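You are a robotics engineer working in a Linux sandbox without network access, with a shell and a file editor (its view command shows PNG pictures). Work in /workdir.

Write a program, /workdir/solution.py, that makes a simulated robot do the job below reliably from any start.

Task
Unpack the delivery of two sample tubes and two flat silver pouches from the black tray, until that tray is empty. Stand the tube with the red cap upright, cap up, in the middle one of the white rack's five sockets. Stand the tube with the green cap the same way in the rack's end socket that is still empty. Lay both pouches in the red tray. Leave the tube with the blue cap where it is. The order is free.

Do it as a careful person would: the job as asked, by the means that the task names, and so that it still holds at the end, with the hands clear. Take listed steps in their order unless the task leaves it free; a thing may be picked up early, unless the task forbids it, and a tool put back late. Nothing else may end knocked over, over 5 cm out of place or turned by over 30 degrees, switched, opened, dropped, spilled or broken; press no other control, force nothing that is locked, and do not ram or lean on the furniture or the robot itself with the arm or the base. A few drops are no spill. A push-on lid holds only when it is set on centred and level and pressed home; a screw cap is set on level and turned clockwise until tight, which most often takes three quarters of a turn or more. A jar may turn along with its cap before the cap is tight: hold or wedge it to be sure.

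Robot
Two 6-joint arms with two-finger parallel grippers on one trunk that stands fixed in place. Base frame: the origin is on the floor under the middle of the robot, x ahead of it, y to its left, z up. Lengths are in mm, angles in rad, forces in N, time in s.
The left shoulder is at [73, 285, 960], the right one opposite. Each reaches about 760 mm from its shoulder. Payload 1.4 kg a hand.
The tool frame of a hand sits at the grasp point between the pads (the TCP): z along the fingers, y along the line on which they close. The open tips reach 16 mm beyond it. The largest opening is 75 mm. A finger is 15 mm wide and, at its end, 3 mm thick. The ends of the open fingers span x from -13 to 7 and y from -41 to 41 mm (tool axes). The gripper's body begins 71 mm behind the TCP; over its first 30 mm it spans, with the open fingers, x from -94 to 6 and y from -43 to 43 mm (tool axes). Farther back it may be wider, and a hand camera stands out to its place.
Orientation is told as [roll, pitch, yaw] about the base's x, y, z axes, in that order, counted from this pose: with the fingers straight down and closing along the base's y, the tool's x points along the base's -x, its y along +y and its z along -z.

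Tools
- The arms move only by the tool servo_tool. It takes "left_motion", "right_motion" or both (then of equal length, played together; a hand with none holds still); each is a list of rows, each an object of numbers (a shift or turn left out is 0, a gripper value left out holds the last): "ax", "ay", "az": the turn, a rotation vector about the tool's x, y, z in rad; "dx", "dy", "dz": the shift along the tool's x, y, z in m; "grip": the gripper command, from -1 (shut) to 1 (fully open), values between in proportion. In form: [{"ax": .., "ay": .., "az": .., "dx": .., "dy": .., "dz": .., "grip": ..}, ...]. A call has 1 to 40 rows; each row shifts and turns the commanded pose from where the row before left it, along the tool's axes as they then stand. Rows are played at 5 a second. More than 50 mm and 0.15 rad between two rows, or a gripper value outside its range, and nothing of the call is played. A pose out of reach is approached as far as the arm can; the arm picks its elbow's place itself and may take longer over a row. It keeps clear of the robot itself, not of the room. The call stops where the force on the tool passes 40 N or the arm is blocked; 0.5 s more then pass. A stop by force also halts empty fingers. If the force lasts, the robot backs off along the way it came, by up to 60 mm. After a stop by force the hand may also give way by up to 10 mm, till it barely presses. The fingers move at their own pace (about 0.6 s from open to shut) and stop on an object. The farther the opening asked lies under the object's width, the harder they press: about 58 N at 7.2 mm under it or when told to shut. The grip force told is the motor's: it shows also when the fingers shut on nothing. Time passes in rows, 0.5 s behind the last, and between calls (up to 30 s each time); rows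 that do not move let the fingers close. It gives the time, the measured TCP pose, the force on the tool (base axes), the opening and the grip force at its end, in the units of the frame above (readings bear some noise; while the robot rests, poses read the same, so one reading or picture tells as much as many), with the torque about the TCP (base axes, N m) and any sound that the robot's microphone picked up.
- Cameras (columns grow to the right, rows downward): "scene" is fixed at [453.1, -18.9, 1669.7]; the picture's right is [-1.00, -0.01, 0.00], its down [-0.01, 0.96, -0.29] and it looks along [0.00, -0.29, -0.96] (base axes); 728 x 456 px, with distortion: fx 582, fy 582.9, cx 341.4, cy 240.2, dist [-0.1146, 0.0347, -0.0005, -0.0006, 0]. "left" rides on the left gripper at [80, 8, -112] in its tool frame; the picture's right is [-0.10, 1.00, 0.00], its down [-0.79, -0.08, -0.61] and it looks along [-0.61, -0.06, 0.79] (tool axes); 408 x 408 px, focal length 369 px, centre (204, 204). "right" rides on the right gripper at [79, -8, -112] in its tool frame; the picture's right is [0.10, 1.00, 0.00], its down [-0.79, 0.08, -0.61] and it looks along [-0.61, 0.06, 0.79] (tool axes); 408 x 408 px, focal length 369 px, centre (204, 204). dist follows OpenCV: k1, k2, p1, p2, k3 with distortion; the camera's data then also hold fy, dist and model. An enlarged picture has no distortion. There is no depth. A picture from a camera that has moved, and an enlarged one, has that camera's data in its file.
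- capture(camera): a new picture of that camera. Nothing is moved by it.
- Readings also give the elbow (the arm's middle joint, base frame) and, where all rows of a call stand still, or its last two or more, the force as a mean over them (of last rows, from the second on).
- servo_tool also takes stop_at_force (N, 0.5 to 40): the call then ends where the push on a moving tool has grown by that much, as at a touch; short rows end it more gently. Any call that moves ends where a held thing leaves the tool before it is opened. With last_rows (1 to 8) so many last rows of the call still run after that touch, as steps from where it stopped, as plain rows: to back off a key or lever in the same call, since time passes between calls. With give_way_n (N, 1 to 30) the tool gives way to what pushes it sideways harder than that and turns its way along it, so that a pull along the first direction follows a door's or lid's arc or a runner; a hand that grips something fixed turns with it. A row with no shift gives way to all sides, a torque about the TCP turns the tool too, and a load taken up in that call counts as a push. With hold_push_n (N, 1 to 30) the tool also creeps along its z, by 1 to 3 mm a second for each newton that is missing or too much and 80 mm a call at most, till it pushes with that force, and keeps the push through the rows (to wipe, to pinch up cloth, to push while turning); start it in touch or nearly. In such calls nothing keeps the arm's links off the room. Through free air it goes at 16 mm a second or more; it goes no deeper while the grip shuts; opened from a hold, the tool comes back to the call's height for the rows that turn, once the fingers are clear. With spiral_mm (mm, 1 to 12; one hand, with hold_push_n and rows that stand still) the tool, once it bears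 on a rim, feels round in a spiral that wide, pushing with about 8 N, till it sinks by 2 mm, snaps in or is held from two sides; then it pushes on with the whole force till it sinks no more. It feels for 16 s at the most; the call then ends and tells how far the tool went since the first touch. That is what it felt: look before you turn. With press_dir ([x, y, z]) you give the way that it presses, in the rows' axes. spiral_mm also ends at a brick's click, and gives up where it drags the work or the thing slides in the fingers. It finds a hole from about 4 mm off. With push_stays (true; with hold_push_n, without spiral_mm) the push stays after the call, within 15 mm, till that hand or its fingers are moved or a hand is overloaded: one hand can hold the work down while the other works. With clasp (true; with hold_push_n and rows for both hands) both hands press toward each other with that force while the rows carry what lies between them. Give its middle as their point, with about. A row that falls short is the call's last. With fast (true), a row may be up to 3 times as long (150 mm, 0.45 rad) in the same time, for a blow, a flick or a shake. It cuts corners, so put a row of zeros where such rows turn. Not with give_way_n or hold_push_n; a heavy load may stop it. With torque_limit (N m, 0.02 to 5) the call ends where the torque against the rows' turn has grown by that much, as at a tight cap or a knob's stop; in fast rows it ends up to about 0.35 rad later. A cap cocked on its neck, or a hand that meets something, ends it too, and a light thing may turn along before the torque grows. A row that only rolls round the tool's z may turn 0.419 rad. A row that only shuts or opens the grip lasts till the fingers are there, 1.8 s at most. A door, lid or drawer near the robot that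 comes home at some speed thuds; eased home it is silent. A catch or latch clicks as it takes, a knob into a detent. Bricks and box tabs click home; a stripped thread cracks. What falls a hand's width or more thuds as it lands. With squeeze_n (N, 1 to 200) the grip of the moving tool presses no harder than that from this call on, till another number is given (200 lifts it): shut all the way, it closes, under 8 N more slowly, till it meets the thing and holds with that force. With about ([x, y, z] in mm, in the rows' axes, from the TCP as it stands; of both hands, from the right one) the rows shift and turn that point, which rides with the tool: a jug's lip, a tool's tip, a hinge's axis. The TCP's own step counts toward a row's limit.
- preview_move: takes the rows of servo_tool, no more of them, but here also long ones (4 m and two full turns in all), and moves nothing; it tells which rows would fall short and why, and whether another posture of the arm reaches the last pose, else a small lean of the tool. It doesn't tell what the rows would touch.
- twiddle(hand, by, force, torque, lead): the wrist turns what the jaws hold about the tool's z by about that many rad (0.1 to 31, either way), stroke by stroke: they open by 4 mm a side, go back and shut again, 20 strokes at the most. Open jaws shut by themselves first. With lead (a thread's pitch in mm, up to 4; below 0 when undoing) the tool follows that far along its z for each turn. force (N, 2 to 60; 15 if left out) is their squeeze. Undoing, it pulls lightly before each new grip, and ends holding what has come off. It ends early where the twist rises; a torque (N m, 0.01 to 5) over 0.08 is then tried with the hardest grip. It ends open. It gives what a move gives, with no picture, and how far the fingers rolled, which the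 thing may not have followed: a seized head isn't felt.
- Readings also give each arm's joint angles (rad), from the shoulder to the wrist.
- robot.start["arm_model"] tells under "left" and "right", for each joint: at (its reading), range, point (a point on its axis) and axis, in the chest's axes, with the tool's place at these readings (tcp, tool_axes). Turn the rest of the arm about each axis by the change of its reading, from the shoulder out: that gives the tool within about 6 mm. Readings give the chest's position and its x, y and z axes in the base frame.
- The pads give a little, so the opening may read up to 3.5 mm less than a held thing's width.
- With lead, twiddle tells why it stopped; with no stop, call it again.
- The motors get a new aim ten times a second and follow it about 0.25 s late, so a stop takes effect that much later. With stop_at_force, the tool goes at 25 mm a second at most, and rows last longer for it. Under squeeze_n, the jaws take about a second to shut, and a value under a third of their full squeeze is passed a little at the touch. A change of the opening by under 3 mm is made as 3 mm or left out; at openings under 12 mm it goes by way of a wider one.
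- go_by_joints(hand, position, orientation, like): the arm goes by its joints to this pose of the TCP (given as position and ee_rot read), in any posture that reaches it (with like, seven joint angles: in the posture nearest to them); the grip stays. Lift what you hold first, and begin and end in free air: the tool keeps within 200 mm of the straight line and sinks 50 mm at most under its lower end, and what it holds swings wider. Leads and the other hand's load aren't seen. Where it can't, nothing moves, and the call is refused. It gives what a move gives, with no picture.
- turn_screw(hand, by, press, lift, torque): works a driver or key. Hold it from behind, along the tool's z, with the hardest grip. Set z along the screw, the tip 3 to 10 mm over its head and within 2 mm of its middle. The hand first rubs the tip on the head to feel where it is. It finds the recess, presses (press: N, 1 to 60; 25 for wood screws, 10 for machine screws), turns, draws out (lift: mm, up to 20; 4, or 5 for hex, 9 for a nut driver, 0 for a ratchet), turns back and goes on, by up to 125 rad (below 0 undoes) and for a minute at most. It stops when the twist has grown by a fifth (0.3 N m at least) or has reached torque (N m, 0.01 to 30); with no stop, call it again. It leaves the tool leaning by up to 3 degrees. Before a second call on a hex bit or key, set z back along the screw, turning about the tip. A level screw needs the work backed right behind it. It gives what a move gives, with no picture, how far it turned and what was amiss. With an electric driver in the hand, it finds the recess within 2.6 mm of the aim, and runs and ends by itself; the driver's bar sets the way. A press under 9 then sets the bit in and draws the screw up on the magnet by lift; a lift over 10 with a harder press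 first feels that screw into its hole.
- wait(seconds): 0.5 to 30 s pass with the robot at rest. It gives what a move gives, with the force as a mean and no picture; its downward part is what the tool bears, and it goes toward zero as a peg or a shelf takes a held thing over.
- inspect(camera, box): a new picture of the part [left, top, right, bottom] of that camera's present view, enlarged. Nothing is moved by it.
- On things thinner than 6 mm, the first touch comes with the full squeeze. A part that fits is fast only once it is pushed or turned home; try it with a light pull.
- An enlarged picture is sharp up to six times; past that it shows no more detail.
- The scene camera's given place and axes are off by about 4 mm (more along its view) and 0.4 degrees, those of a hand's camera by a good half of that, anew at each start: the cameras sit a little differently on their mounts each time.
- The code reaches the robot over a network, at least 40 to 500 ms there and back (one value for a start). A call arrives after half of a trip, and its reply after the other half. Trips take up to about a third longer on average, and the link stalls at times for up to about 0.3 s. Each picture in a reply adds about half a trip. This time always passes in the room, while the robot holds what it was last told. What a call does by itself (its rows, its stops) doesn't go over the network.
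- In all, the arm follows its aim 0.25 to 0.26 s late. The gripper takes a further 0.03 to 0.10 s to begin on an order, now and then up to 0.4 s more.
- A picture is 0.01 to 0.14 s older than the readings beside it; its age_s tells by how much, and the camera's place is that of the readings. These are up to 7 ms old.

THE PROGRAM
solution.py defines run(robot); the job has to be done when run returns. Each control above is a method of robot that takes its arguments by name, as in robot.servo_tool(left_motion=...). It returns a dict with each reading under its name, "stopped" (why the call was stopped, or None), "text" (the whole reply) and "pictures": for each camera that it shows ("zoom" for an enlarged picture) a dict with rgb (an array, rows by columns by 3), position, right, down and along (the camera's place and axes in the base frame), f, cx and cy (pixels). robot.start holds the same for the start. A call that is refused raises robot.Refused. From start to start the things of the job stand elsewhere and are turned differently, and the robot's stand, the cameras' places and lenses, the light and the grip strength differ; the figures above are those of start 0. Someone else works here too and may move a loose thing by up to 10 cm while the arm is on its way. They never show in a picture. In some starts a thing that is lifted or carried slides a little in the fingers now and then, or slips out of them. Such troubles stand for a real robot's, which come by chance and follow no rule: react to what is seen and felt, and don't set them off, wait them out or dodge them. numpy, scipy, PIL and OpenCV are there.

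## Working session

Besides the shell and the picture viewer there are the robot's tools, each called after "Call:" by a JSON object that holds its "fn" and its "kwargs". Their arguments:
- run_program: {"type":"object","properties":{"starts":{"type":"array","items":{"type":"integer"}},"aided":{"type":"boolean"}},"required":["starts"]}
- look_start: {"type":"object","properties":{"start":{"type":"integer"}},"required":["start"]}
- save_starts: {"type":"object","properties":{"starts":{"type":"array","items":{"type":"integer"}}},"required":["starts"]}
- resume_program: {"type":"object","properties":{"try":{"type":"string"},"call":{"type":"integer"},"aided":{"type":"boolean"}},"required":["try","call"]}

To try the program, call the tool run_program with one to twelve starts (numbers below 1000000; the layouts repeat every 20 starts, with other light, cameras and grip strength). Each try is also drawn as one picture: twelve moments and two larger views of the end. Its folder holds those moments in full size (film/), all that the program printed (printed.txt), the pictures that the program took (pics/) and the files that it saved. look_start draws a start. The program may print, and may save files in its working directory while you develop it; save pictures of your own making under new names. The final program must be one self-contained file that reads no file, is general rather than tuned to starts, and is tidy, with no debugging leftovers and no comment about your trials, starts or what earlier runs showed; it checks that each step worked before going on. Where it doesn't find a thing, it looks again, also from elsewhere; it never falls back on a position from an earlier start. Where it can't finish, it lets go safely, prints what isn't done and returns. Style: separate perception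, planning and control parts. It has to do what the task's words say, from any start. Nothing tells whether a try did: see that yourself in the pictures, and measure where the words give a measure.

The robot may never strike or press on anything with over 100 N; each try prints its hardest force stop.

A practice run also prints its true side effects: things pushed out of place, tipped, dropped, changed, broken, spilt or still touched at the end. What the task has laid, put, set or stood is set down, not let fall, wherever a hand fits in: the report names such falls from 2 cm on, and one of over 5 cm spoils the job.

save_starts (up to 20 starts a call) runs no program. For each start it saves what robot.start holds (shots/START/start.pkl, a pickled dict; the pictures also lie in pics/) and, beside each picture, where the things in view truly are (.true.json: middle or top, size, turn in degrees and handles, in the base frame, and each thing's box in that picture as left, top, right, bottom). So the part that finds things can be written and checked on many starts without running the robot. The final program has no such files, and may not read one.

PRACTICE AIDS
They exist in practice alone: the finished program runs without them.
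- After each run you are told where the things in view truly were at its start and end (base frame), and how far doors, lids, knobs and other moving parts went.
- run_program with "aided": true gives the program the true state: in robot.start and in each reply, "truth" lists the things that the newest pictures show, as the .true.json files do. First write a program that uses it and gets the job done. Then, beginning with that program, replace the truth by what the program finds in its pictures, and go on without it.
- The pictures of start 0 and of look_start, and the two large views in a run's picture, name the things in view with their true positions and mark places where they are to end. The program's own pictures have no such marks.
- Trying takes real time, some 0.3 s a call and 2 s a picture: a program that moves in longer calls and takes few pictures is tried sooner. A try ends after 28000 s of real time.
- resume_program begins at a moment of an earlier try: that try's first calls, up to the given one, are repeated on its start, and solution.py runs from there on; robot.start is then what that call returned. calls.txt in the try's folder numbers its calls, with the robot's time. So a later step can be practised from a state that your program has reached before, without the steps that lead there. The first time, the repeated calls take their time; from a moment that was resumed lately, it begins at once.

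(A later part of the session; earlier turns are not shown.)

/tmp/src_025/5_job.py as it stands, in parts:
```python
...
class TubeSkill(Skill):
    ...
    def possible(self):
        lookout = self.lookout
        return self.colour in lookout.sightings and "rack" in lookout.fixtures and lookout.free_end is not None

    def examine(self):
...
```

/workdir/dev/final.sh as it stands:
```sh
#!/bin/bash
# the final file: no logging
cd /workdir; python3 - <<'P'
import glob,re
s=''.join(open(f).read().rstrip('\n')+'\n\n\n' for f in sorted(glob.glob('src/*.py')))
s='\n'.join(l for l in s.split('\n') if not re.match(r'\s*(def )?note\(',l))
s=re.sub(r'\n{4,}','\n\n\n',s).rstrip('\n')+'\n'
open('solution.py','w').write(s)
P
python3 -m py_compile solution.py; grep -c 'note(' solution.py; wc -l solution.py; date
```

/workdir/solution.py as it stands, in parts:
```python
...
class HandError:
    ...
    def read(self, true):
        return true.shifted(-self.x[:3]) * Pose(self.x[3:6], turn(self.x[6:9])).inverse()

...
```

```bash
cd /workdir && cat src/1_vision.py
```

```text
# ----------------------------------------------------------------------------
# Perception: pictures, shapes and fitting
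# ----------------------------------------------------------------------------

class View:
    """A picture with its lens, the pose of its camera and masks of usable and of changed pixels."""

    def __init__(self, picture):
        self.rgb = cv2.GaussianBlur(np.asarray(picture["rgb"], np.float32), (0, 0), 0.8)
        self.log = np.log(self.rgb + 8)
        axes = np.array([picture["right"], picture["down"], picture["along"]], float).T
        u, _, vt = np.linalg.svd(axes)
        self.pose = Pose(np.array(picture["position"], float), u @ vt)
        self.focal = np.array([picture["f"], picture.get("fy", picture["f"])], float)
        self.centre = np.array([picture["cx"], picture["cy"]], float)
        self.dist = np.array(picture.get("dist", np.zeros(5)), float)
        self.usable = np.ones(self.rgb.shape[:2], np.uint8)
        self.changed = np.zeros_like(self.usable)
        self._channels = {}

    def compare(self, earlier):
        """Mark the pixels that differ from an earlier picture of the same, fixed camera."""
        step = np.abs(self.log - earlier.log).max(axis=2)
        self.changed = cv2.morphologyEx((step > 0.15).astype(np.uint8), cv2.MORPH_CLOSE, np.ones((7, 7)))

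    def pixels(self, local):
        """Pixels of points given in the camera's frame; far outside for unseen ones."""
        depth = np.maximum(local[..., 2], 1.0)
        x, y = local[..., 0] / depth, local[..., 1] / depth
        r2 = x * x + y * y
        if self.dist.any():
            k1, k2, p1, p2, k3 = self.dist
            gain = np.where(r2 < 1.5, 1 + r2 * (k1 + r2 * (k2 + r2 * k3)), 1.0)
            x, y = (x * gain + 2 * p1 * x * y + p2 * (r2 + 2 * x * x),
                    y * gain + 2 * p2 * x * y + p1 * (r2 + 2 * y * y))
        return np.clip(np.stack([x, y], -1) * self.focal + self.centre, -9000, 9000)

    def project(self, points):
        return self.pixels(self.pose.inner(points))

    def ray(self, pixel):
        seen = ((np.asarray(pixel, float) - self.centre) / self.focal).reshape(1, 1, 2)
        x, y = cv2.undistortPoints(seen, np.eye(3), self.dist).ravel()
        return self.pose.R @ unit(np.array([x, y, 1.0]))

    def on_level(self, pixel, z):
        ray = self.ray(pixel)
        return self.pose.p + ray * (z - self.pose.p[2]) / min(ray[2], -1e-3)

    @staticmethod
    def sample(image, pixels):
        at = np.asarray(pixels, np.float32) - 0.5
        return cv2.remap(image, at[..., 0], at[..., 1], cv2.INTER_LINEAR,
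                         borderMode=cv2.BORDER_REPLICATE)

    def sees(self, pixels, border=2):
        height, width = self.usable.shape
        u, v = pixels[..., 0], pixels[..., 1]
        inside = (u > border) & (u < width - border) & (v > border) & (v < height - border)
        return inside & (self.usable[np.clip(v, 0, height - 1).astype(int),
                                     np.clip(u, 0, width - 1).astype(int)] > 0)

    def silhouette(self, points, margin=0):
        """Mask of the convex hull of these points."""
        mask = np.zeros_like(self.usable)
        local = self.pose.inner(points)
        local = local[local[:, 2] > 15]
        if len(local) >= 3:
            hull = cv2.convexHull(self.pixels(local).astype(np.int32))
            cv2.fillConvexPoly(mask, hull, 1)
            if margin:
                cv2.polylines(mask, [hull], True, 1, 2 * margin)
        return mask > 0

    def channel(self, name):
        """An image that is high on things of that kind and steps down at their edges."""
        if name not in self._channels:
            r, g, b = cv2.split(self.rgb)
            self._channels[name] = {
                "dark": lambda: (b - r - g) / 100,
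                "white": lambda: b / 100,
                "red": lambda: (r - 1.3 * g) / 70,
                "green": lambda: (g - 1.2 * r) / 60,
                "blue": lambda: (b - 1.2 * r) / 80,
            }[name]()
        return self._channels[name]

    def learn_channel(self, name, colour):
        """Add a channel that is high where the picture has this colour."""
        self._channels[name] = -np.minimum(np.linalg.norm(self.rgb - colour, axis=2), 110) / 90

    def coloured(self, name):
        """Mask of the strongly red, green or blue pixels."""
        r, g, b = cv2.split(self.rgb + 4)
        if name == "red":
            return (r > 1.6 * g) & (r > 1.5 * b) & (g - b < 0.18 * (r - b)) & (r > 45)
        if name == "green":
            return (g > 1.35 * r) & (g > 1.1 * b) & (g > 45)
        return (b > 2.2 * r) & (b > 1.3 * g) & (g > 1.35 * r) & (b > 55)


def block(low, high):
    return np.array([[x, y, z] for x in (low[0], high[0]) for y in (low[1], high[1])
                     for z in (low[2], high[2])], float)


def rounded_outline(half_x, half_y, radius, spacing):
    """Points and outward normals round a rectangle with rounded corners."""
    points, normals = [], []
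    for side, (out, along) in enumerate([(half_x, half_y), (half_y, half_x)] * 2):
        frame = turn(UP * side * np.pi / 2)
        straight = along - radius
        for s in np.linspace(-straight, straight, int(2 * straight / spacing) + 1):
            points.append(frame @ [out, s, 0])
            normals.append(frame[:, 0])
        for angle in (22 * DEG, 45 * DEG, 68 * DEG):
            points.append(frame @ ([out - radius, straight, 0] + radius * level(angle)))
            normals.append(frame @ level(angle))
    return np.array(points), np.array(normals)


def inset(x, y, half_x, half_y):
    """How far inside a rectangle these points lie (below 0 outside)."""
    return np.minimum(half_x - np.abs(x), half_y - np.abs(y))


class Tray:
    """An open tray; its origin is under its middle."""
    FLOOR = 4.0

    def __init__(self, half_x, half_y, height, corner, foot_inset, foot_z, channel):
        self.half = np.array([half_x, half_y])
        self.height, self.channel = height, channel
        self.radius = float(np.hypot(half_x, half_y))
        rim, self.normals = rounded_outline(half_x, half_y, corner, 6)
        self.rings = np.stack([rim + UP * height, rim - self.normals * foot_inset + UP * foot_z])
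        self.hull = self.rings.reshape(-1, 3)

    def edges(self, eye):
        """Points of the outline as seen from eye, outward directions and tangents."""
        rays = self.rings - eye
        outermost = ((rays * self.normals).sum(-1) / np.maximum(-rays[..., 2], 1)).argmax(0)
        points = self.rings[outermost, np.arange(len(self.normals))]
        return points, self.normals, np.cross(UP, self.normals)

    def pattern(self, x, y):
        depth = inset(x, y, *self.half)
        return (depth > 0) & (depth < 7), (depth < -2) & (depth > -9)

    def distance(self, points):
        """Distance of points from the walls."""
        x, y, z = points.T
        return np.hypot(np.maximum(np.abs(inset(x, y, *self.half) - 2.5) - 2.5, 0),
                        np.maximum(z - self.height, 0))


class Rack:
    """Five square sockets in a row along x; its origin is under its middle."""
    channel = "white"
    height, FLOOR, PITCH, radius = 40.0, 5.0, 40.0, 118.0
    half = np.array([107.0, 30.0])
    BOXES = ([((-107, -30, 0), (107, 30, 5)), ((-100, 14, 5), (100, 18, 40)),
              ((-100, -18, 5), (100, -14, 40))]
             + [((c - 6, -14, 5), (c + 6, 14, 40)) for c in range(-100, 101, 40)])
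    hull = np.vstack([block((-107, -30, 0), (107, 30, 5)), block((-106, -18, 5), (106, 18, 40))])

    def __init__(self):
        lines = []
        for s in (1, -1):
            lines += [((-98, 18 * s, 40), (98, 18 * s, 40), (0, s, 0), 4),
                      ((106 * s, -12, 40), (106 * s, 12, 40), (s, 0, 0), 2),
                      ((-105, 30 * s, 5), (105, 30 * s, 5), (0, s, 0), 6)]
            for c in range(-80, 81, 40):
                lines += [((c - 12, 14 * s, 40), (c + 12, 14 * s, 40), (0, -s, 0), 4),
                          ((c + 14 * s, -12, 40), (c + 14 * s, 12, 40), (-s, 0, 0), 3)]
        samples = []
        for a, b, normal, spacing in lines:
            a, b = np.array(a, float), np.array(b, float)
            count = int(np.linalg.norm(b - a) / spacing)
            samples += [(a + (b - a) * (i + 0.5) / count, normal, unit(b - a)) for i in range(count)]
        self.points, self.normals, self.tangents = (np.array(c, float) for c in zip(*samples))

    def edges(self, eye):
        points = self.points.copy()
        points[(points[:, 2] < 6) & (((eye - points) * self.normals).sum(1) > 0), 2] = 0
        start = points + 0.3 * self.normals
        rays = eye - start + 1e-9
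        clear = np.ones(len(points), bool)
        for low, high in self.BOXES:
            near, far = (low - start) / rays, (high - start) / rays
            enter, leave = np.minimum(near, far).max(1), np.maximum(near, far).min(1)
            clear &= ~((leave > enter) & (enter > 1e-3))
        return points[clear], self.normals[clear], self.tangents[clear]

    def pattern(self, x, y):
        depth = inset(x, y, 106, 18)
        hole = (inset(wrap(x, self.PITCH), y, 14, 14) > 0) & (np.abs(x) < 100)
        return (depth > 0) & ~hole, hole | ((depth < 0) & (depth > -10) & (np.abs(y) < 18))

    def distance(self, points):
        return np.min([np.linalg.norm(np.maximum(np.abs(points) - corner, 0), axis=1)
                       for corner in ((107, 30, 5), (106, 18, 40))], axis=0)


class Cylinder:
    """A cylinder round z."""

    def __init__(self, radius, low, high, channel, ends=(True, True), sides=True):
        self.radius, self.low, self.high = radius, low, high
        self.channel, self.ends, self.sides = channel, ends, sides
        self.normals = np.array([level(a) for a in np.arange(0, 360, 9) * DEG])
        self.hull = np.vstack([self.normals * radius + UP * z for z in (low, high)])

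    def edges(self, eye):
        points, outward, tangents = ([np.zeros((0, 3))] for _ in range(3))
        facing = self.normals @ eye > self.radius
        for z, sign, wanted in zip((self.low, self.high), (-1, 1), self.ends):
            normals = self.normals[facing != ((eye[2] - z) * sign > 0)]
            if wanted:
                points.append(normals * self.radius + UP * z)
                outward.append(normals + UP * sign)
                tangents.append(np.cross(UP, normals))
        distance = np.hypot(eye[0], eye[1])
        if self.sides and distance > self.radius:
            heights = np.arange(self.low + 1.5, self.high - 1, 2.0)[:, None]
            for sign in (-1, 1):
                normal = level(bearing(eye) + sign * np.arccos(self.radius / distance))
                points.append(normal * self.radius + UP * heights)
                outward.append(np.tile(normal, (len(heights), 1)))
                tangents.append(np.tile(UP, (len(heights), 1)))
        return np.vstack(points), np.vstack(outward), np.vstack(tangents)


BLACK_TRAY = Tray(139.5, 149.5, 28.3, 12.0, 1.5, 4.0, "dark")
RED_TRAY = Tray(90.5, 70.5, 28.5, 14.0, 3.0, 1.5, "red")
FIXTURES = {"black tray": BLACK_TRAY, "red tray": RED_TRAY, "rack": Rack()}
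RACK = FIXTURES["rack"]
SOCKET_DEPTH = RACK.height - RACK.FLOOR

# A tube's origin is the middle of its foot.
TUBE_LENGTH, CAP_HEIGHT, CAP_RADIUS = 85.0, 13.0, 11.6
CAP_MIDDLE = TUBE_LENGTH - CAP_HEIGHT / 2
MOST_LEAN = 20 * DEG
CAPS = {colour: Cylinder(CAP_RADIUS, TUBE_LENGTH - CAP_HEIGHT, TUBE_LENGTH, colour)
        for colour in ("red", "green", "blue")}
FILLING_SIDES = Cylinder(8.55, 3.3, 48.0, "filling", ends=(False, False))
FILLING_END = Cylinder(8.55, 3.3, 48.0, "filling", ends=(True, False), sides=False)
TUBE = Cylinder(CAP_RADIUS, 0.0, TUBE_LENGTH, None)
POUCH_HALF, POUCH_THICKNESS, POUCH_COUNT = np.array([69.0, 47.0]), 12.0, 2
POUCH_AREA = 4 * POUCH_HALF.prod()


@dataclass
class Edges:
    """Where the outline of one shape was found in a picture."""
    points: np.ndarray
    normals: np.ndarray
    found: np.ndarray
    weights: np.ndarray

    def misses(self, view, local):
        return ((view.pixels(local.outer(self.points)) - self.found) * self.normals).sum(1)


def find_edges(view, shape, local, reach, free=None):
    """Seek a shape's outline within reach pixels; local is its pose in the camera's frame."""
    points, outward, tangents = shape.edges(local.inner(np.zeros(3)))
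    pixels = view.pixels(local.outer(points))
    keep = view.sees(pixels, 3) & (local.outer(points)[:, 2] > 20)
    if free is not None:
        keep[keep] = free[pixels[keep, 1].astype(int), pixels[keep, 0].astype(int)]
    points, outward, tangents, pixels = points[keep], outward[keep], tangents[keep], pixels[keep]
    if not len(points):
        return Edges(points, pixels, pixels, np.zeros(0))
    along = unit(view.pixels(local.outer(points + 0.5 * tangents)) - pixels)
    normals = np.stack([-along[:, 1], along[:, 0]], 1)
    outside = view.pixels(local.outer(points + 0.5 * outward)) - pixels
    normals *= np.sign((outside * normals).sum(1))[:, None]
    steps = np.arange(-reach - 1.5, reach + 1.6, 0.5)
    lines = pixels[:, None] + normals[:, None] * steps[:, None]
    image = view.channel(shape.channel)
    profile = sum(view.sample(image, lines + along[:, None] * s) for s in (-1.5, 0, 1.5)) / 3
    drop, steps = profile[:, :-4] - profile[:, 4:], steps[2:-2]
    merit = np.minimum(drop, 0.3 + 0.05 * drop) * np.exp(-0.5 * (steps / reach) ** 2)
    rows, best = np.arange(len(points)), merit[:, 1:-1].argmax(1) + 1
    for _ in range(3):
        here = drop[rows, best]
        best = np.clip(best + (drop[rows, best + 1] > here) - (drop[rows, best - 1] > here),
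                       1, len(steps) - 2)
    before, peak, after = drop[rows, best - 1], drop[rows, best], drop[rows, best + 1]
    fine = 0.5 * (before - after) / np.minimum(before - 2 * peak + after, -1e-6)
    offsets = steps[best] + 0.5 * np.clip(fine, -1, 1)
    return Edges(points, normals, pixels + normals * offsets[:, None],
                 np.clip((peak - 0.04) / 0.1, 0, 1))


@dataclass
class Fit:
    x: np.ndarray
    covariance: np.ndarray
    matched: np.ndarray
    sought: np.ndarray

    @property
    def shares(self):
        return self.matched / np.maximum(self.sought, 1)


def fit_shapes(view, shapes, place, mean, covariance, reaches, guess=None, free=None):
    """Fit parameters x, under a Gaussian prior, so that the shapes' outlines lie on edges.

    place(x) gives each shape's pose in the camera's frame.
    """
    x = np.array(mean if guess is None else guess, float)
    prior = np.linalg.inv(covariance)
    nudges = np.sqrt(np.diag(covariance)) * 1e-3
    free = free or [None] * len(shapes)
    for reach in reaches:
        edges = [find_edges(view, shape, local, reach, mask)
                 for shape, local, mask in zip(shapes, place(x), free)]

        def misses(at):
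            return [e.misses(view, local) for e, local in zip(edges, place(at))]

        strength = np.concatenate([e.weights for e in edges])
        here = np.concatenate(misses(x))
        slope = np.stack([(np.concatenate(misses(x + step)) - here) / step.sum()
                          for step in np.diag(nudges)], 1)
        change = np.zeros_like(x)
        for _ in range(5):
            weights = 0.5 * strength / (1 + ((here + slope @ change) / (reach / 3)) ** 2) ** 2
            information = (slope.T * weights) @ slope + prior
            change = -np.linalg.solve(information, (slope.T * weights) @ here + prior @ (x - mean))
        x = x + change
    matched = [(e.weights * (np.abs(m) < 1.5)).sum() for e, m in zip(edges, misses(x))]
    return Fit(x, np.linalg.inv(information), np.array(matched),
               np.array([len(e.weights) for e in edges]))


def spread(*deviations):
    return np.diag(np.square(np.array(deviations, float)))


class Plan:
    """A view redrawn as seen from above, true to scale on one level."""

    def __init__(self, view, z, region, step):
        (x0, y0), (x1, y1) = region
        self.view, self.z, self.step = view, z, step
        self.x, self.y = np.meshgrid(np.arange(x0, x1, step), np.arange(y0, y1, step))
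        self.points = np.stack([self.x, self.y, np.full_like(self.x, z)], -1)
        self.pixels = view.project(self.points)
        self.seen = view.sees(self.pixels)

    def redraw(self, image):
        return self.view.sample(np.asarray(image, np.float32), self.pixels)

    def usual(self, values):
        return float(np.median(values[self.seen]))

    def best_match(self, evidence, pattern, radius, angles):
        """Score and pose of the pattern that has most evidence inside and least around it."""
        count = int(radius / self.step) + 1
        x, y = np.meshgrid(*[np.arange(-count, count + 1) * self.step] * 2)
        evidence = np.where(self.seen, evidence, 0).astype(np.float32)
        best = (-np.inf, None)
        for angle in angles:
            c, s = np.cos(angle), np.sin(angle)
            inside, around = pattern(c * x + s * y, c * y - s * x)
            kernel = (inside / inside.sum() - around / around.sum()).astype(np.float32)
            scores = cv2.filter2D(evidence, -1, kernel, borderType=cv2.BORDER_CONSTANT)
            at = np.unravel_index(scores.argmax(), scores.shape)
            if scores[at] > best[0]:
                best = (float(scores[at]), Pose.flat(self.x[at], self.y[at], self.z, angle))
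        return best


def around(point, radius):
    return (point[0] - radius, point[1] - radius), (point[0] + radius, point[1] + radius)


def search_fixture(view, shape, bench, region, angles=None):
    """Score and rough pose of a tray or the rack."""
    plan = Plan(view, bench + shape.height, region, 2.0 if shape is RACK else 3.5)
    if not plan.seen.any():
        return 0.0, None
    red, green, blue = cv2.split(np.log(plan.redraw(view.rgb) + 8))
    light, cold = green - plan.usual(green), blue - green - plan.usual(blue - green)
    if shape is RED_TRAY:
        evidence = np.clip(2 * (red - green - 0.4), -0.5, 0.5)
    elif shape is RACK:
        evidence = np.clip(light + np.minimum(2 * cold, 0.3), -0.5, 0.6)
    else:
        evidence = np.clip(np.minimum(-light - 0.3, 5 * (cold - 0.07)), -0.4, 0.4)
    if angles is None:
        angles = np.arange(-90, 90, 3) * DEG
    score, pose = plan.best_match(evidence, shape.pattern, shape.radius + 20, angles)
    return score, pose.at_height(bench)


def refine_fixture(view, shape, pose, reaches=(8, 5, 3, 3), free=None, rise=0.01):
    """A fixture's pose fitted to its edges, and the fit."""
    to_camera = view.pose.inverse()
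    fit = fit_shapes(view, [shape], lambda x: [to_camera * Pose.flat(*x)],
                     np.r_[pose.p, pose.yaw], spread(8, 8, rise, 4 * DEG), reaches, free=[free])
    return Pose.flat(*fit.x), fit


def find_bench(view, region, heights):
    """The height of the bench, from the size at which a tray shows."""
    angles = np.arange(-90, 90, 4.5) * DEG
    for shape in (RED_TRAY, BLACK_TRAY):
        found = [search_fixture(view, shape, z, region, angles) for z in heights]
        found = sorted((f for f in found if f[1]), key=lambda f: -f[0])[:3]
        fits = [refine_fixture(view, shape, pose, (8, 5, 3, 3), rise=40) for _, pose in found]
        fits = [(fit.matched[0], pose.p[2]) for pose, fit in fits if fit.shares[0] > 0.7]
        if fits:
            return max(fits)[1]
    return None


def refine_bench(view, fixtures):
    """The bench's height and the fixtures' poses, fitted together."""
    names, to_camera = list(fixtures), view.pose.inverse()

    def poses(x):
        return [Pose.flat(a, b, x[0], yaw) for a, b, yaw in x[1:].reshape(-1, 3)]

    mean = np.concatenate([[fixtures[names[0]].p[2]]]
                          + [np.r_[fixtures[n].p[:2], fixtures[n].yaw] for n in names])
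    fit = fit_shapes(view, [FIXTURES[n] for n in names], lambda x: [to_camera * p for p in poses(x)],
                     mean, spread(15, *[8, 8, 2 * DEG] * len(names)), (4, 3, 3))
    return float(fit.x[0]), dict(zip(names, poses(fit.x)))


def find_fixture(view, shape, bench, region, free=None):
    _, pose = search_fixture(view, shape, bench, region)
    if pose is None:
        return None
    pose, fit = refine_fixture(view, shape, pose, (5, 3, 3) if shape is RACK else (8, 5, 3, 3), free)
    return pose if fit.shares[0] > 0.4 and fit.matched[0] > 30 else None
```

```bash
cd /workdir && sed -n 1,175p src/2_things.py; sed -n 300,370p src/2_things.py
```

```text
# ----------------------------------------------------------------------------
# Perception: tubes, pouches and the hand's true pose
# ----------------------------------------------------------------------------

def on_floor(point, bench, fixtures):
    """The spot under a point: on the floor of a tray or of the rack, or else on the bench."""
    for name, pose in fixtures.items():
        if inset(*pose.inner(point)[:2], *FIXTURES[name].half) > 0:
            bench += FIXTURES[name].FLOOR
            break
    return np.array([point[0], point[1], bench])


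def clearance(points, bench, fixtures):
    """How far each point is from the bench, the rack and the trays' walls."""
    return np.min([points[:, 2] - bench]
                  + [FIXTURES[name].distance(pose.inner(points)) for name, pose in fixtures.items()], axis=0)


def cap_of(tube):
    return tube.outer(UP * CAP_MIDDLE)


def tube_under(cap, axis):
    return Pose(cap - axis * CAP_MIDDLE, swing(UP, axis))


def cap_blobs(view, colour, z, hidden=None):
    """Places on level z of the patches that may be a cap of this colour, likeliest first."""
    mask = view.coloured(colour) & (view.usable > 0)
    if hidden is not None:
        mask &= ~hidden
    mask = cv2.morphologyEx(mask.astype(np.uint8), cv2.MORPH_OPEN, np.ones((3, 3), np.uint8))
    _, _, stats, centres = cv2.connectedComponentsWithStats(mask)
    blobs = []
    for (_, _, width, height, area), centre in zip(stats[1:], centres[1:] + 0.5):
        point = view.on_level(centre, z)
        size = 2 * CAP_RADIUS * view.focal[0] / view.pose.inner(point)[2]
        fullness = area / (np.pi / 4 * size ** 2)
        if 0.25 < fullness < 2.6 and max(width, height) < 2.2 * size and area > 0.4 * width * height:
            blobs.append((abs(np.log(fullness)), point))
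    return [point for _, point in sorted(blobs, key=lambda b: b[0])]


def fit_cap(view, colour, tube, rise=1):
    """The tube shifted so that its cap fits the picture, and the share of the outline that fits.

    rise is the doubt about its height, which only a close view can settle.
    """
    to_camera = view.pose.inverse()
    size = CAP_RADIUS * view.focal[0] / view.pose.inner(cap_of(tube))[2]
    fit = fit_shapes(view, [CAPS[colour]], lambda x: [to_camera * Pose(x, tube.R)], tube.p,
                     spread(10, 10, rise), (max(4, int(size / 2)), 4, 3, 3))
    return Pose(fit.x, tube.R), (fit.shares[0] if fit.sought[0] > 20 else 0.0)


def crossing(eyes, points):
    """The point nearest to all the lines from eye to point, and its distance from the farthest."""
    rays = unit(points - eyes)
    across = np.eye(3) - rays[:, :, None] * rays[:, None, :]
    point = np.linalg.lstsq(across.sum(0), np.einsum("nij,nj->i", across, eyes), rcond=None)[0]
    return point, np.linalg.norm(np.einsum("nij,nj->ni", across, point - eyes), axis=1).max()


def locate_cap(views, blobs):
    """The middle of a cap, from the blobs of each view; None if no two views agree."""
    seen = [(view.pose.p, points) for view, points in zip(views, blobs) if points]
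    for count in range(len(seen), 1, -1):
        point, miss = min((crossing(np.array([eye for eye, _ in chosen]), np.array(points))
                           for chosen in itertools.combinations(seen, count)
                           for points in itertools.product(*[points for _, points in chosen])),
                          key=lambda found: found[1])
        if miss < 9:
            return point
    return None


def outline_steps(view, image, shape, pose, width):
    """The image's steps from outside to inside along a shape's outline; 0 where that isn't seen."""
    points, outward, _ = shape.edges(pose.inner(view.pose.p))
    pixels = view.project(pose.outer([points - width * outward, points + width * outward]))
    inner, outer = view.sample(image, pixels) if len(points) else np.zeros((2, 0, 3))
    return (np.clip(inner - outer, -0.4, 0.4).T * view.sees(pixels).all(0)).T


def likeness(view, colour, tube):
    """How much a picture looks like a tube in this pose."""
    cap = outline_steps(view, view.channel(colour), CAPS[colour], tube, 1.5)
    parts = [*np.split(outline_steps(view, view.log, FILLING_SIDES, tube, 3.0), 2),
             outline_steps(view, view.log, FILLING_END, tube, 2.0)]
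    left, right, end = (np.linalg.norm(part.sum(0)) / max(len(part), 1) for part in parts)
    new = view.sample(view.changed, view.project(tube.outer(UP * np.arange(6, 66, 4)[:, None]))[None])
    return 6 * cap.mean() + 2 * min(left, right) + 0.3 * (left + right) + 0.5 * end + 3 * new.mean()


def fit_resting_tube(views, colour, cap, bench, fixtures):
    """The tube that fits the views best, of those with this cap that stand or rest on something."""
    floor = on_floor(cap, bench, fixtures)
    if cap[2] < floor[2] + CAP_RADIUS + 14:
        cap = floor + UP * CAP_RADIUS
    axes = [np.cos(rise) * level(angle) + np.sin(rise) * UP for rise in np.arange(-30, 71, 6) * DEG
            for angle in np.linspace(0, 2 * np.pi, int(72 * np.cos(rise)), endpoint=False)]
    body = np.arange(10, CAP_MIDDLE - 5, 5)[:, None]
    for _ in range(2):
        gaps = [clearance(cap - body * axis, floor[2] + 3, fixtures) for axis in axes]
        resting = [axis for axis, gap in zip(axes, gaps) if gap.min() > 2 and gap[4:].min() < 11.5]
        tube = max((tube_under(cap, axis) for axis in resting + [UP]),
                   key=lambda t: sum(likeness(view, colour, t) for view in views))
        fits = [fit_cap(view, colour, tube) for view in views]
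        cap = np.median([cap_of(fitted) for fitted, share in fits if share > 0.4] + [cap], axis=0)
    return tube_under(cap, tube.axis)


def between_pads(held):
    """The pose that shutting fingers give a tube: midway between the pads and flat on them."""
    return tube_under(cap_of(held) * [1, 0, 1], unit(held.axis * [1, 0, 1]))


def learn_filling(view, tube):
    axis = tube.outer([[0, 0, z] for z in range(12, 42, 2)])
    pixels = view.project(axis)
    seen = view.sees(pixels)
    pixels = pixels[seen] if seen.any() else pixels
    view.learn_channel("filling", np.median(view.sample(view.rgb, pixels[None])[0], axis=0))


def fit_held_tube(view, colour, tool, held, fresh=False):
    """The pose in the hand of a tube last known at held; None if its cap isn't there.

    The filling shows the tube's direction sharply only against a plain ground, as just after
    the grip. Later the cap's slide is followed, and the direction changes on a large swing only.
    """
    to_camera = view.pose.inverse() * tool
    cap = cap_of(held)
    across = np.cross([0, 1, 0], held.axis)

    def in_hand(x):
        turned = turn(x[3] * across + [0, x[4], 0]) @ held.R
        middle = cap + x[0] * across + [0, x[1], 0] + x[2] * held.axis
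        return Pose(middle - turned @ UP * CAP_MIDDLE, turned)

    def attempt(shapes, covariance, reaches, guess):
        learn_filling(view, tool * in_hand(guess))
        return fit_shapes(view, shapes, lambda x: [to_camera * in_hand(x)] * len(shapes),
                          np.zeros(5), covariance, reaches, guess)

    whole, stiff = [CAPS[colour], FILLING_SIDES, FILLING_END], (0.03 * DEG, 0.03 * DEG)
    slide = (2.0, 3.0, 2.0) if fresh else (0.5, 0.5, 4.0)
    slid = [attempt(whole[:1], spread(*slide, *stiff), reaches, np.zeros(5))
            for reaches in ((5, 3, 3), (24, 16, 10, 5, 3))]
    if max(fit.shares[0] for fit in slid) < 0.7:
        slide = (6.0, 3.0, 8.0)
        slid += [attempt(whole[:1], spread(*slide, *stiff), (24, 16, 10, 5, 3), -np.eye(5)[2] * drop)
                 for drop in (0, 7, 14)]
    slid = max(slid, key=lambda fit: fit.matched[0])
    note("slid", shares=slid.shares, x=slid.x[:3])
    if slid.shares[0] < 0.4:
        return None
    same = attempt(whole, spread(*slide, *stiff), (3,), slid.x)
    if not fresh and same.shares[0] > 0.75 and same.shares[2] > 0.5:
        return in_hand(slid.x)
    swung = max((attempt(whole, spread(*slide, 2 * DEG, 10 * DEG), (8, 5, 3, 3),
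                         slid.x + [0, 0, 0, 0, pitch * DEG])
                 for pitch in (0, -5, 5, -10, 10, -16, 16, -24, 24)),
                key=lambda fit: fit.shares.sum() - 0.5 * abs(fit.x[4]))
    note("swung", same=same.shares, best=swung.shares, x=swung.x[:3], r=swung.x[3:] / DEG)
    if fresh:
        believed = swung.shares[2] > max(0.6, same.shares[2] - 0.1)
    else:
        believed = abs(swung.x[4]) > 6 * DEG and swung.shares.sum() > same.shares.sum() + 0.5
    return in_hand(swung.x if believed else slid.x)


def foil(view, fixtures):
    """Evidence, from -1 to 1, that a pixel shows foil or label: lighter than its ground, and grey."""
        return self.covariance + spread(*[shift] * 3, 0.1, 0.1, 0.1, *[rotation] * 3)

    def update(self, view, read, mount, fixtures, free):
        """Learn from the fixtures' edges in a hand picture.

        Gives each fixture's refitted pose, the share of its visible outline that fits, and
        the count of outline points in view.
        """
        names = list(fixtures)
        covariance = np.zeros((9 + 3 * len(names),) * 2)
        covariance[:9, :9] = self.loosened(read)
        covariance[9:, 9:] = spread(*[1.0, 1.0, 0.3 * DEG] * len(names))
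        mean = np.r_[self.x, np.zeros(3 * len(names))]

        def poses(x):
            return [Pose.flat(*(fixtures[n].p + [dx, dy, 0]), fixtures[n].yaw + dyaw)
                    for n, (dx, dy, dyaw) in zip(names, x[9:].reshape(-1, 3))]

        def place(x):
            to_camera = (self.true(read, x) * mount).inverse()
            return [to_camera * pose for pose in poses(x)]

        def attempt(guess, reaches):
            return fit_shapes(view, [FIXTURES[n] for n in names], place, mean, covariance,
                              reaches, guess, [free[n] for n in names])

        def merit(fit):
            surprise = (fit.x - mean) @ np.linalg.solve(covariance, fit.x - mean)
            return fit.matched.sum() - 0.4 * fit.sought.sum() - 1.5 * surprise

        fits = [attempt(mean, (5, 3, 3)), attempt(mean, (12, 8, 5, 3, 3))]
        if self.seen_at is None or max(f.matched.sum() / max(f.sought.sum(), 1) for f in fits) < 0.7:
            guesses = [mean + np.eye(len(mean))[i] * s for i in range(3) for s in (-4, 4)]
            if self.seen_at is None or read.angle_to(self.seen_at) > 25 * DEG:
                guesses += self.rough_guesses(view, names, place, mean)
            fits += [attempt(guess, (10, 6, 4, 3, 3)) for guess in guesses]
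        fit = max(fits, key=merit)
        self.confirmed = fit.matched.sum() > max(25, 0.5 * fit.sought.sum())
        if self.confirmed:
            self.x, self.covariance, self.seen_at = fit.x[:9], fit.covariance[:9, :9], read
        return dict(zip(names, zip(poses(fit.x), fit.shares, fit.sought)))

    @staticmethod
    def rough_guesses(view, names, place, mean):
        """The errors, out of a coarse grid, under which the fixtures' outlines fit best."""
        blurred = [cv2.GaussianBlur(view.channel(FIXTURES[n].channel), (0, 0), 5) for n in names]
        outlines = [FIXTURES[n].edges(local.inner(np.zeros(3))) for n, local in zip(names, place(mean))]
        scored = []
        angles = np.arange(-6, 6.1, 2) * DEG
        for roll in angles:
            for pitch in np.arange(-9, 9.1, 1.5) * DEG:
                for yaw in angles:
                    x = mean.copy()
                    x[6:9] += roll, pitch, yaw
                    score = 0.0
                    for image, local, (points, normals, _) in zip(blurred, place(x), outlines):
                        pixels = view.pixels(local.outer([points - 3 * normals, points + 3 * normals]))
                        inner, outer = view.sample(image, pixels)
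                        score += np.clip(inner - outer, -0.3, 0.3)[view.sees(pixels).all(0)].sum()
                    scored.append((score, x))
        guesses = [x for _, x in sorted(scored, key=lambda s: -s[0])[:6]]
        sideways = [np.eye(len(mean))[i] * s for i in (0, 1) for s in (-10, 10)]
        return guesses + [x + shift for x in [mean] + guesses[:2] for shift in sideways]
```

```bash
cd /workdir && python3 - <<'P'
p='src/5_job.py'; s=open(p).read()
s=s.replace('''        return self.colour in lookout.sightings and "rack" in lookout.fixtures and lookout.free_end is not None
''','''        return (self.colour in lookout.sightings and "rack" in lookout.fixtures
                and lookout.free_end is not None)
''')
open(p,'w').write(s)
P
dev/final.sh && awk 'length>110' solution.py; grep -n -B4 -A3 '^class Skill' solution.py; grep -n '#' solution.py | grep -v -- '-----' ; tail -8 solution.py; cp solution.py /tmp/final_026.py; md5sum solution.py
```

```text
0
2114 solution.py
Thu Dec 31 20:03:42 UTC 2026
1620-
1621-SOCKETS = {"green": 2, "red": 0}
1622-
1623-
1624:class Skill:
1625-    """What all the handling steps share."""
1626-
1627-    def __init__(self, arm, lookout, planner):
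15:# Geometry
108:# Perception: pictures, shapes and fitting
346:# A tube's origin is the middle of its foot.
551:# Perception: tubes, pouches and the hand's true pose
1112:# Planning
1506:# Control
1618:# The job
                self.let_go(task)
            self.look_round()
        left = [task.name for task in self.tasks if not task.done()]
        print("Not in place: " + ", ".join(left) if left else "All is unpacked.")


def run(robot):
    Job(robot).run()
5ed118548abb5680c7dbc236010df1dc  solution.py
```

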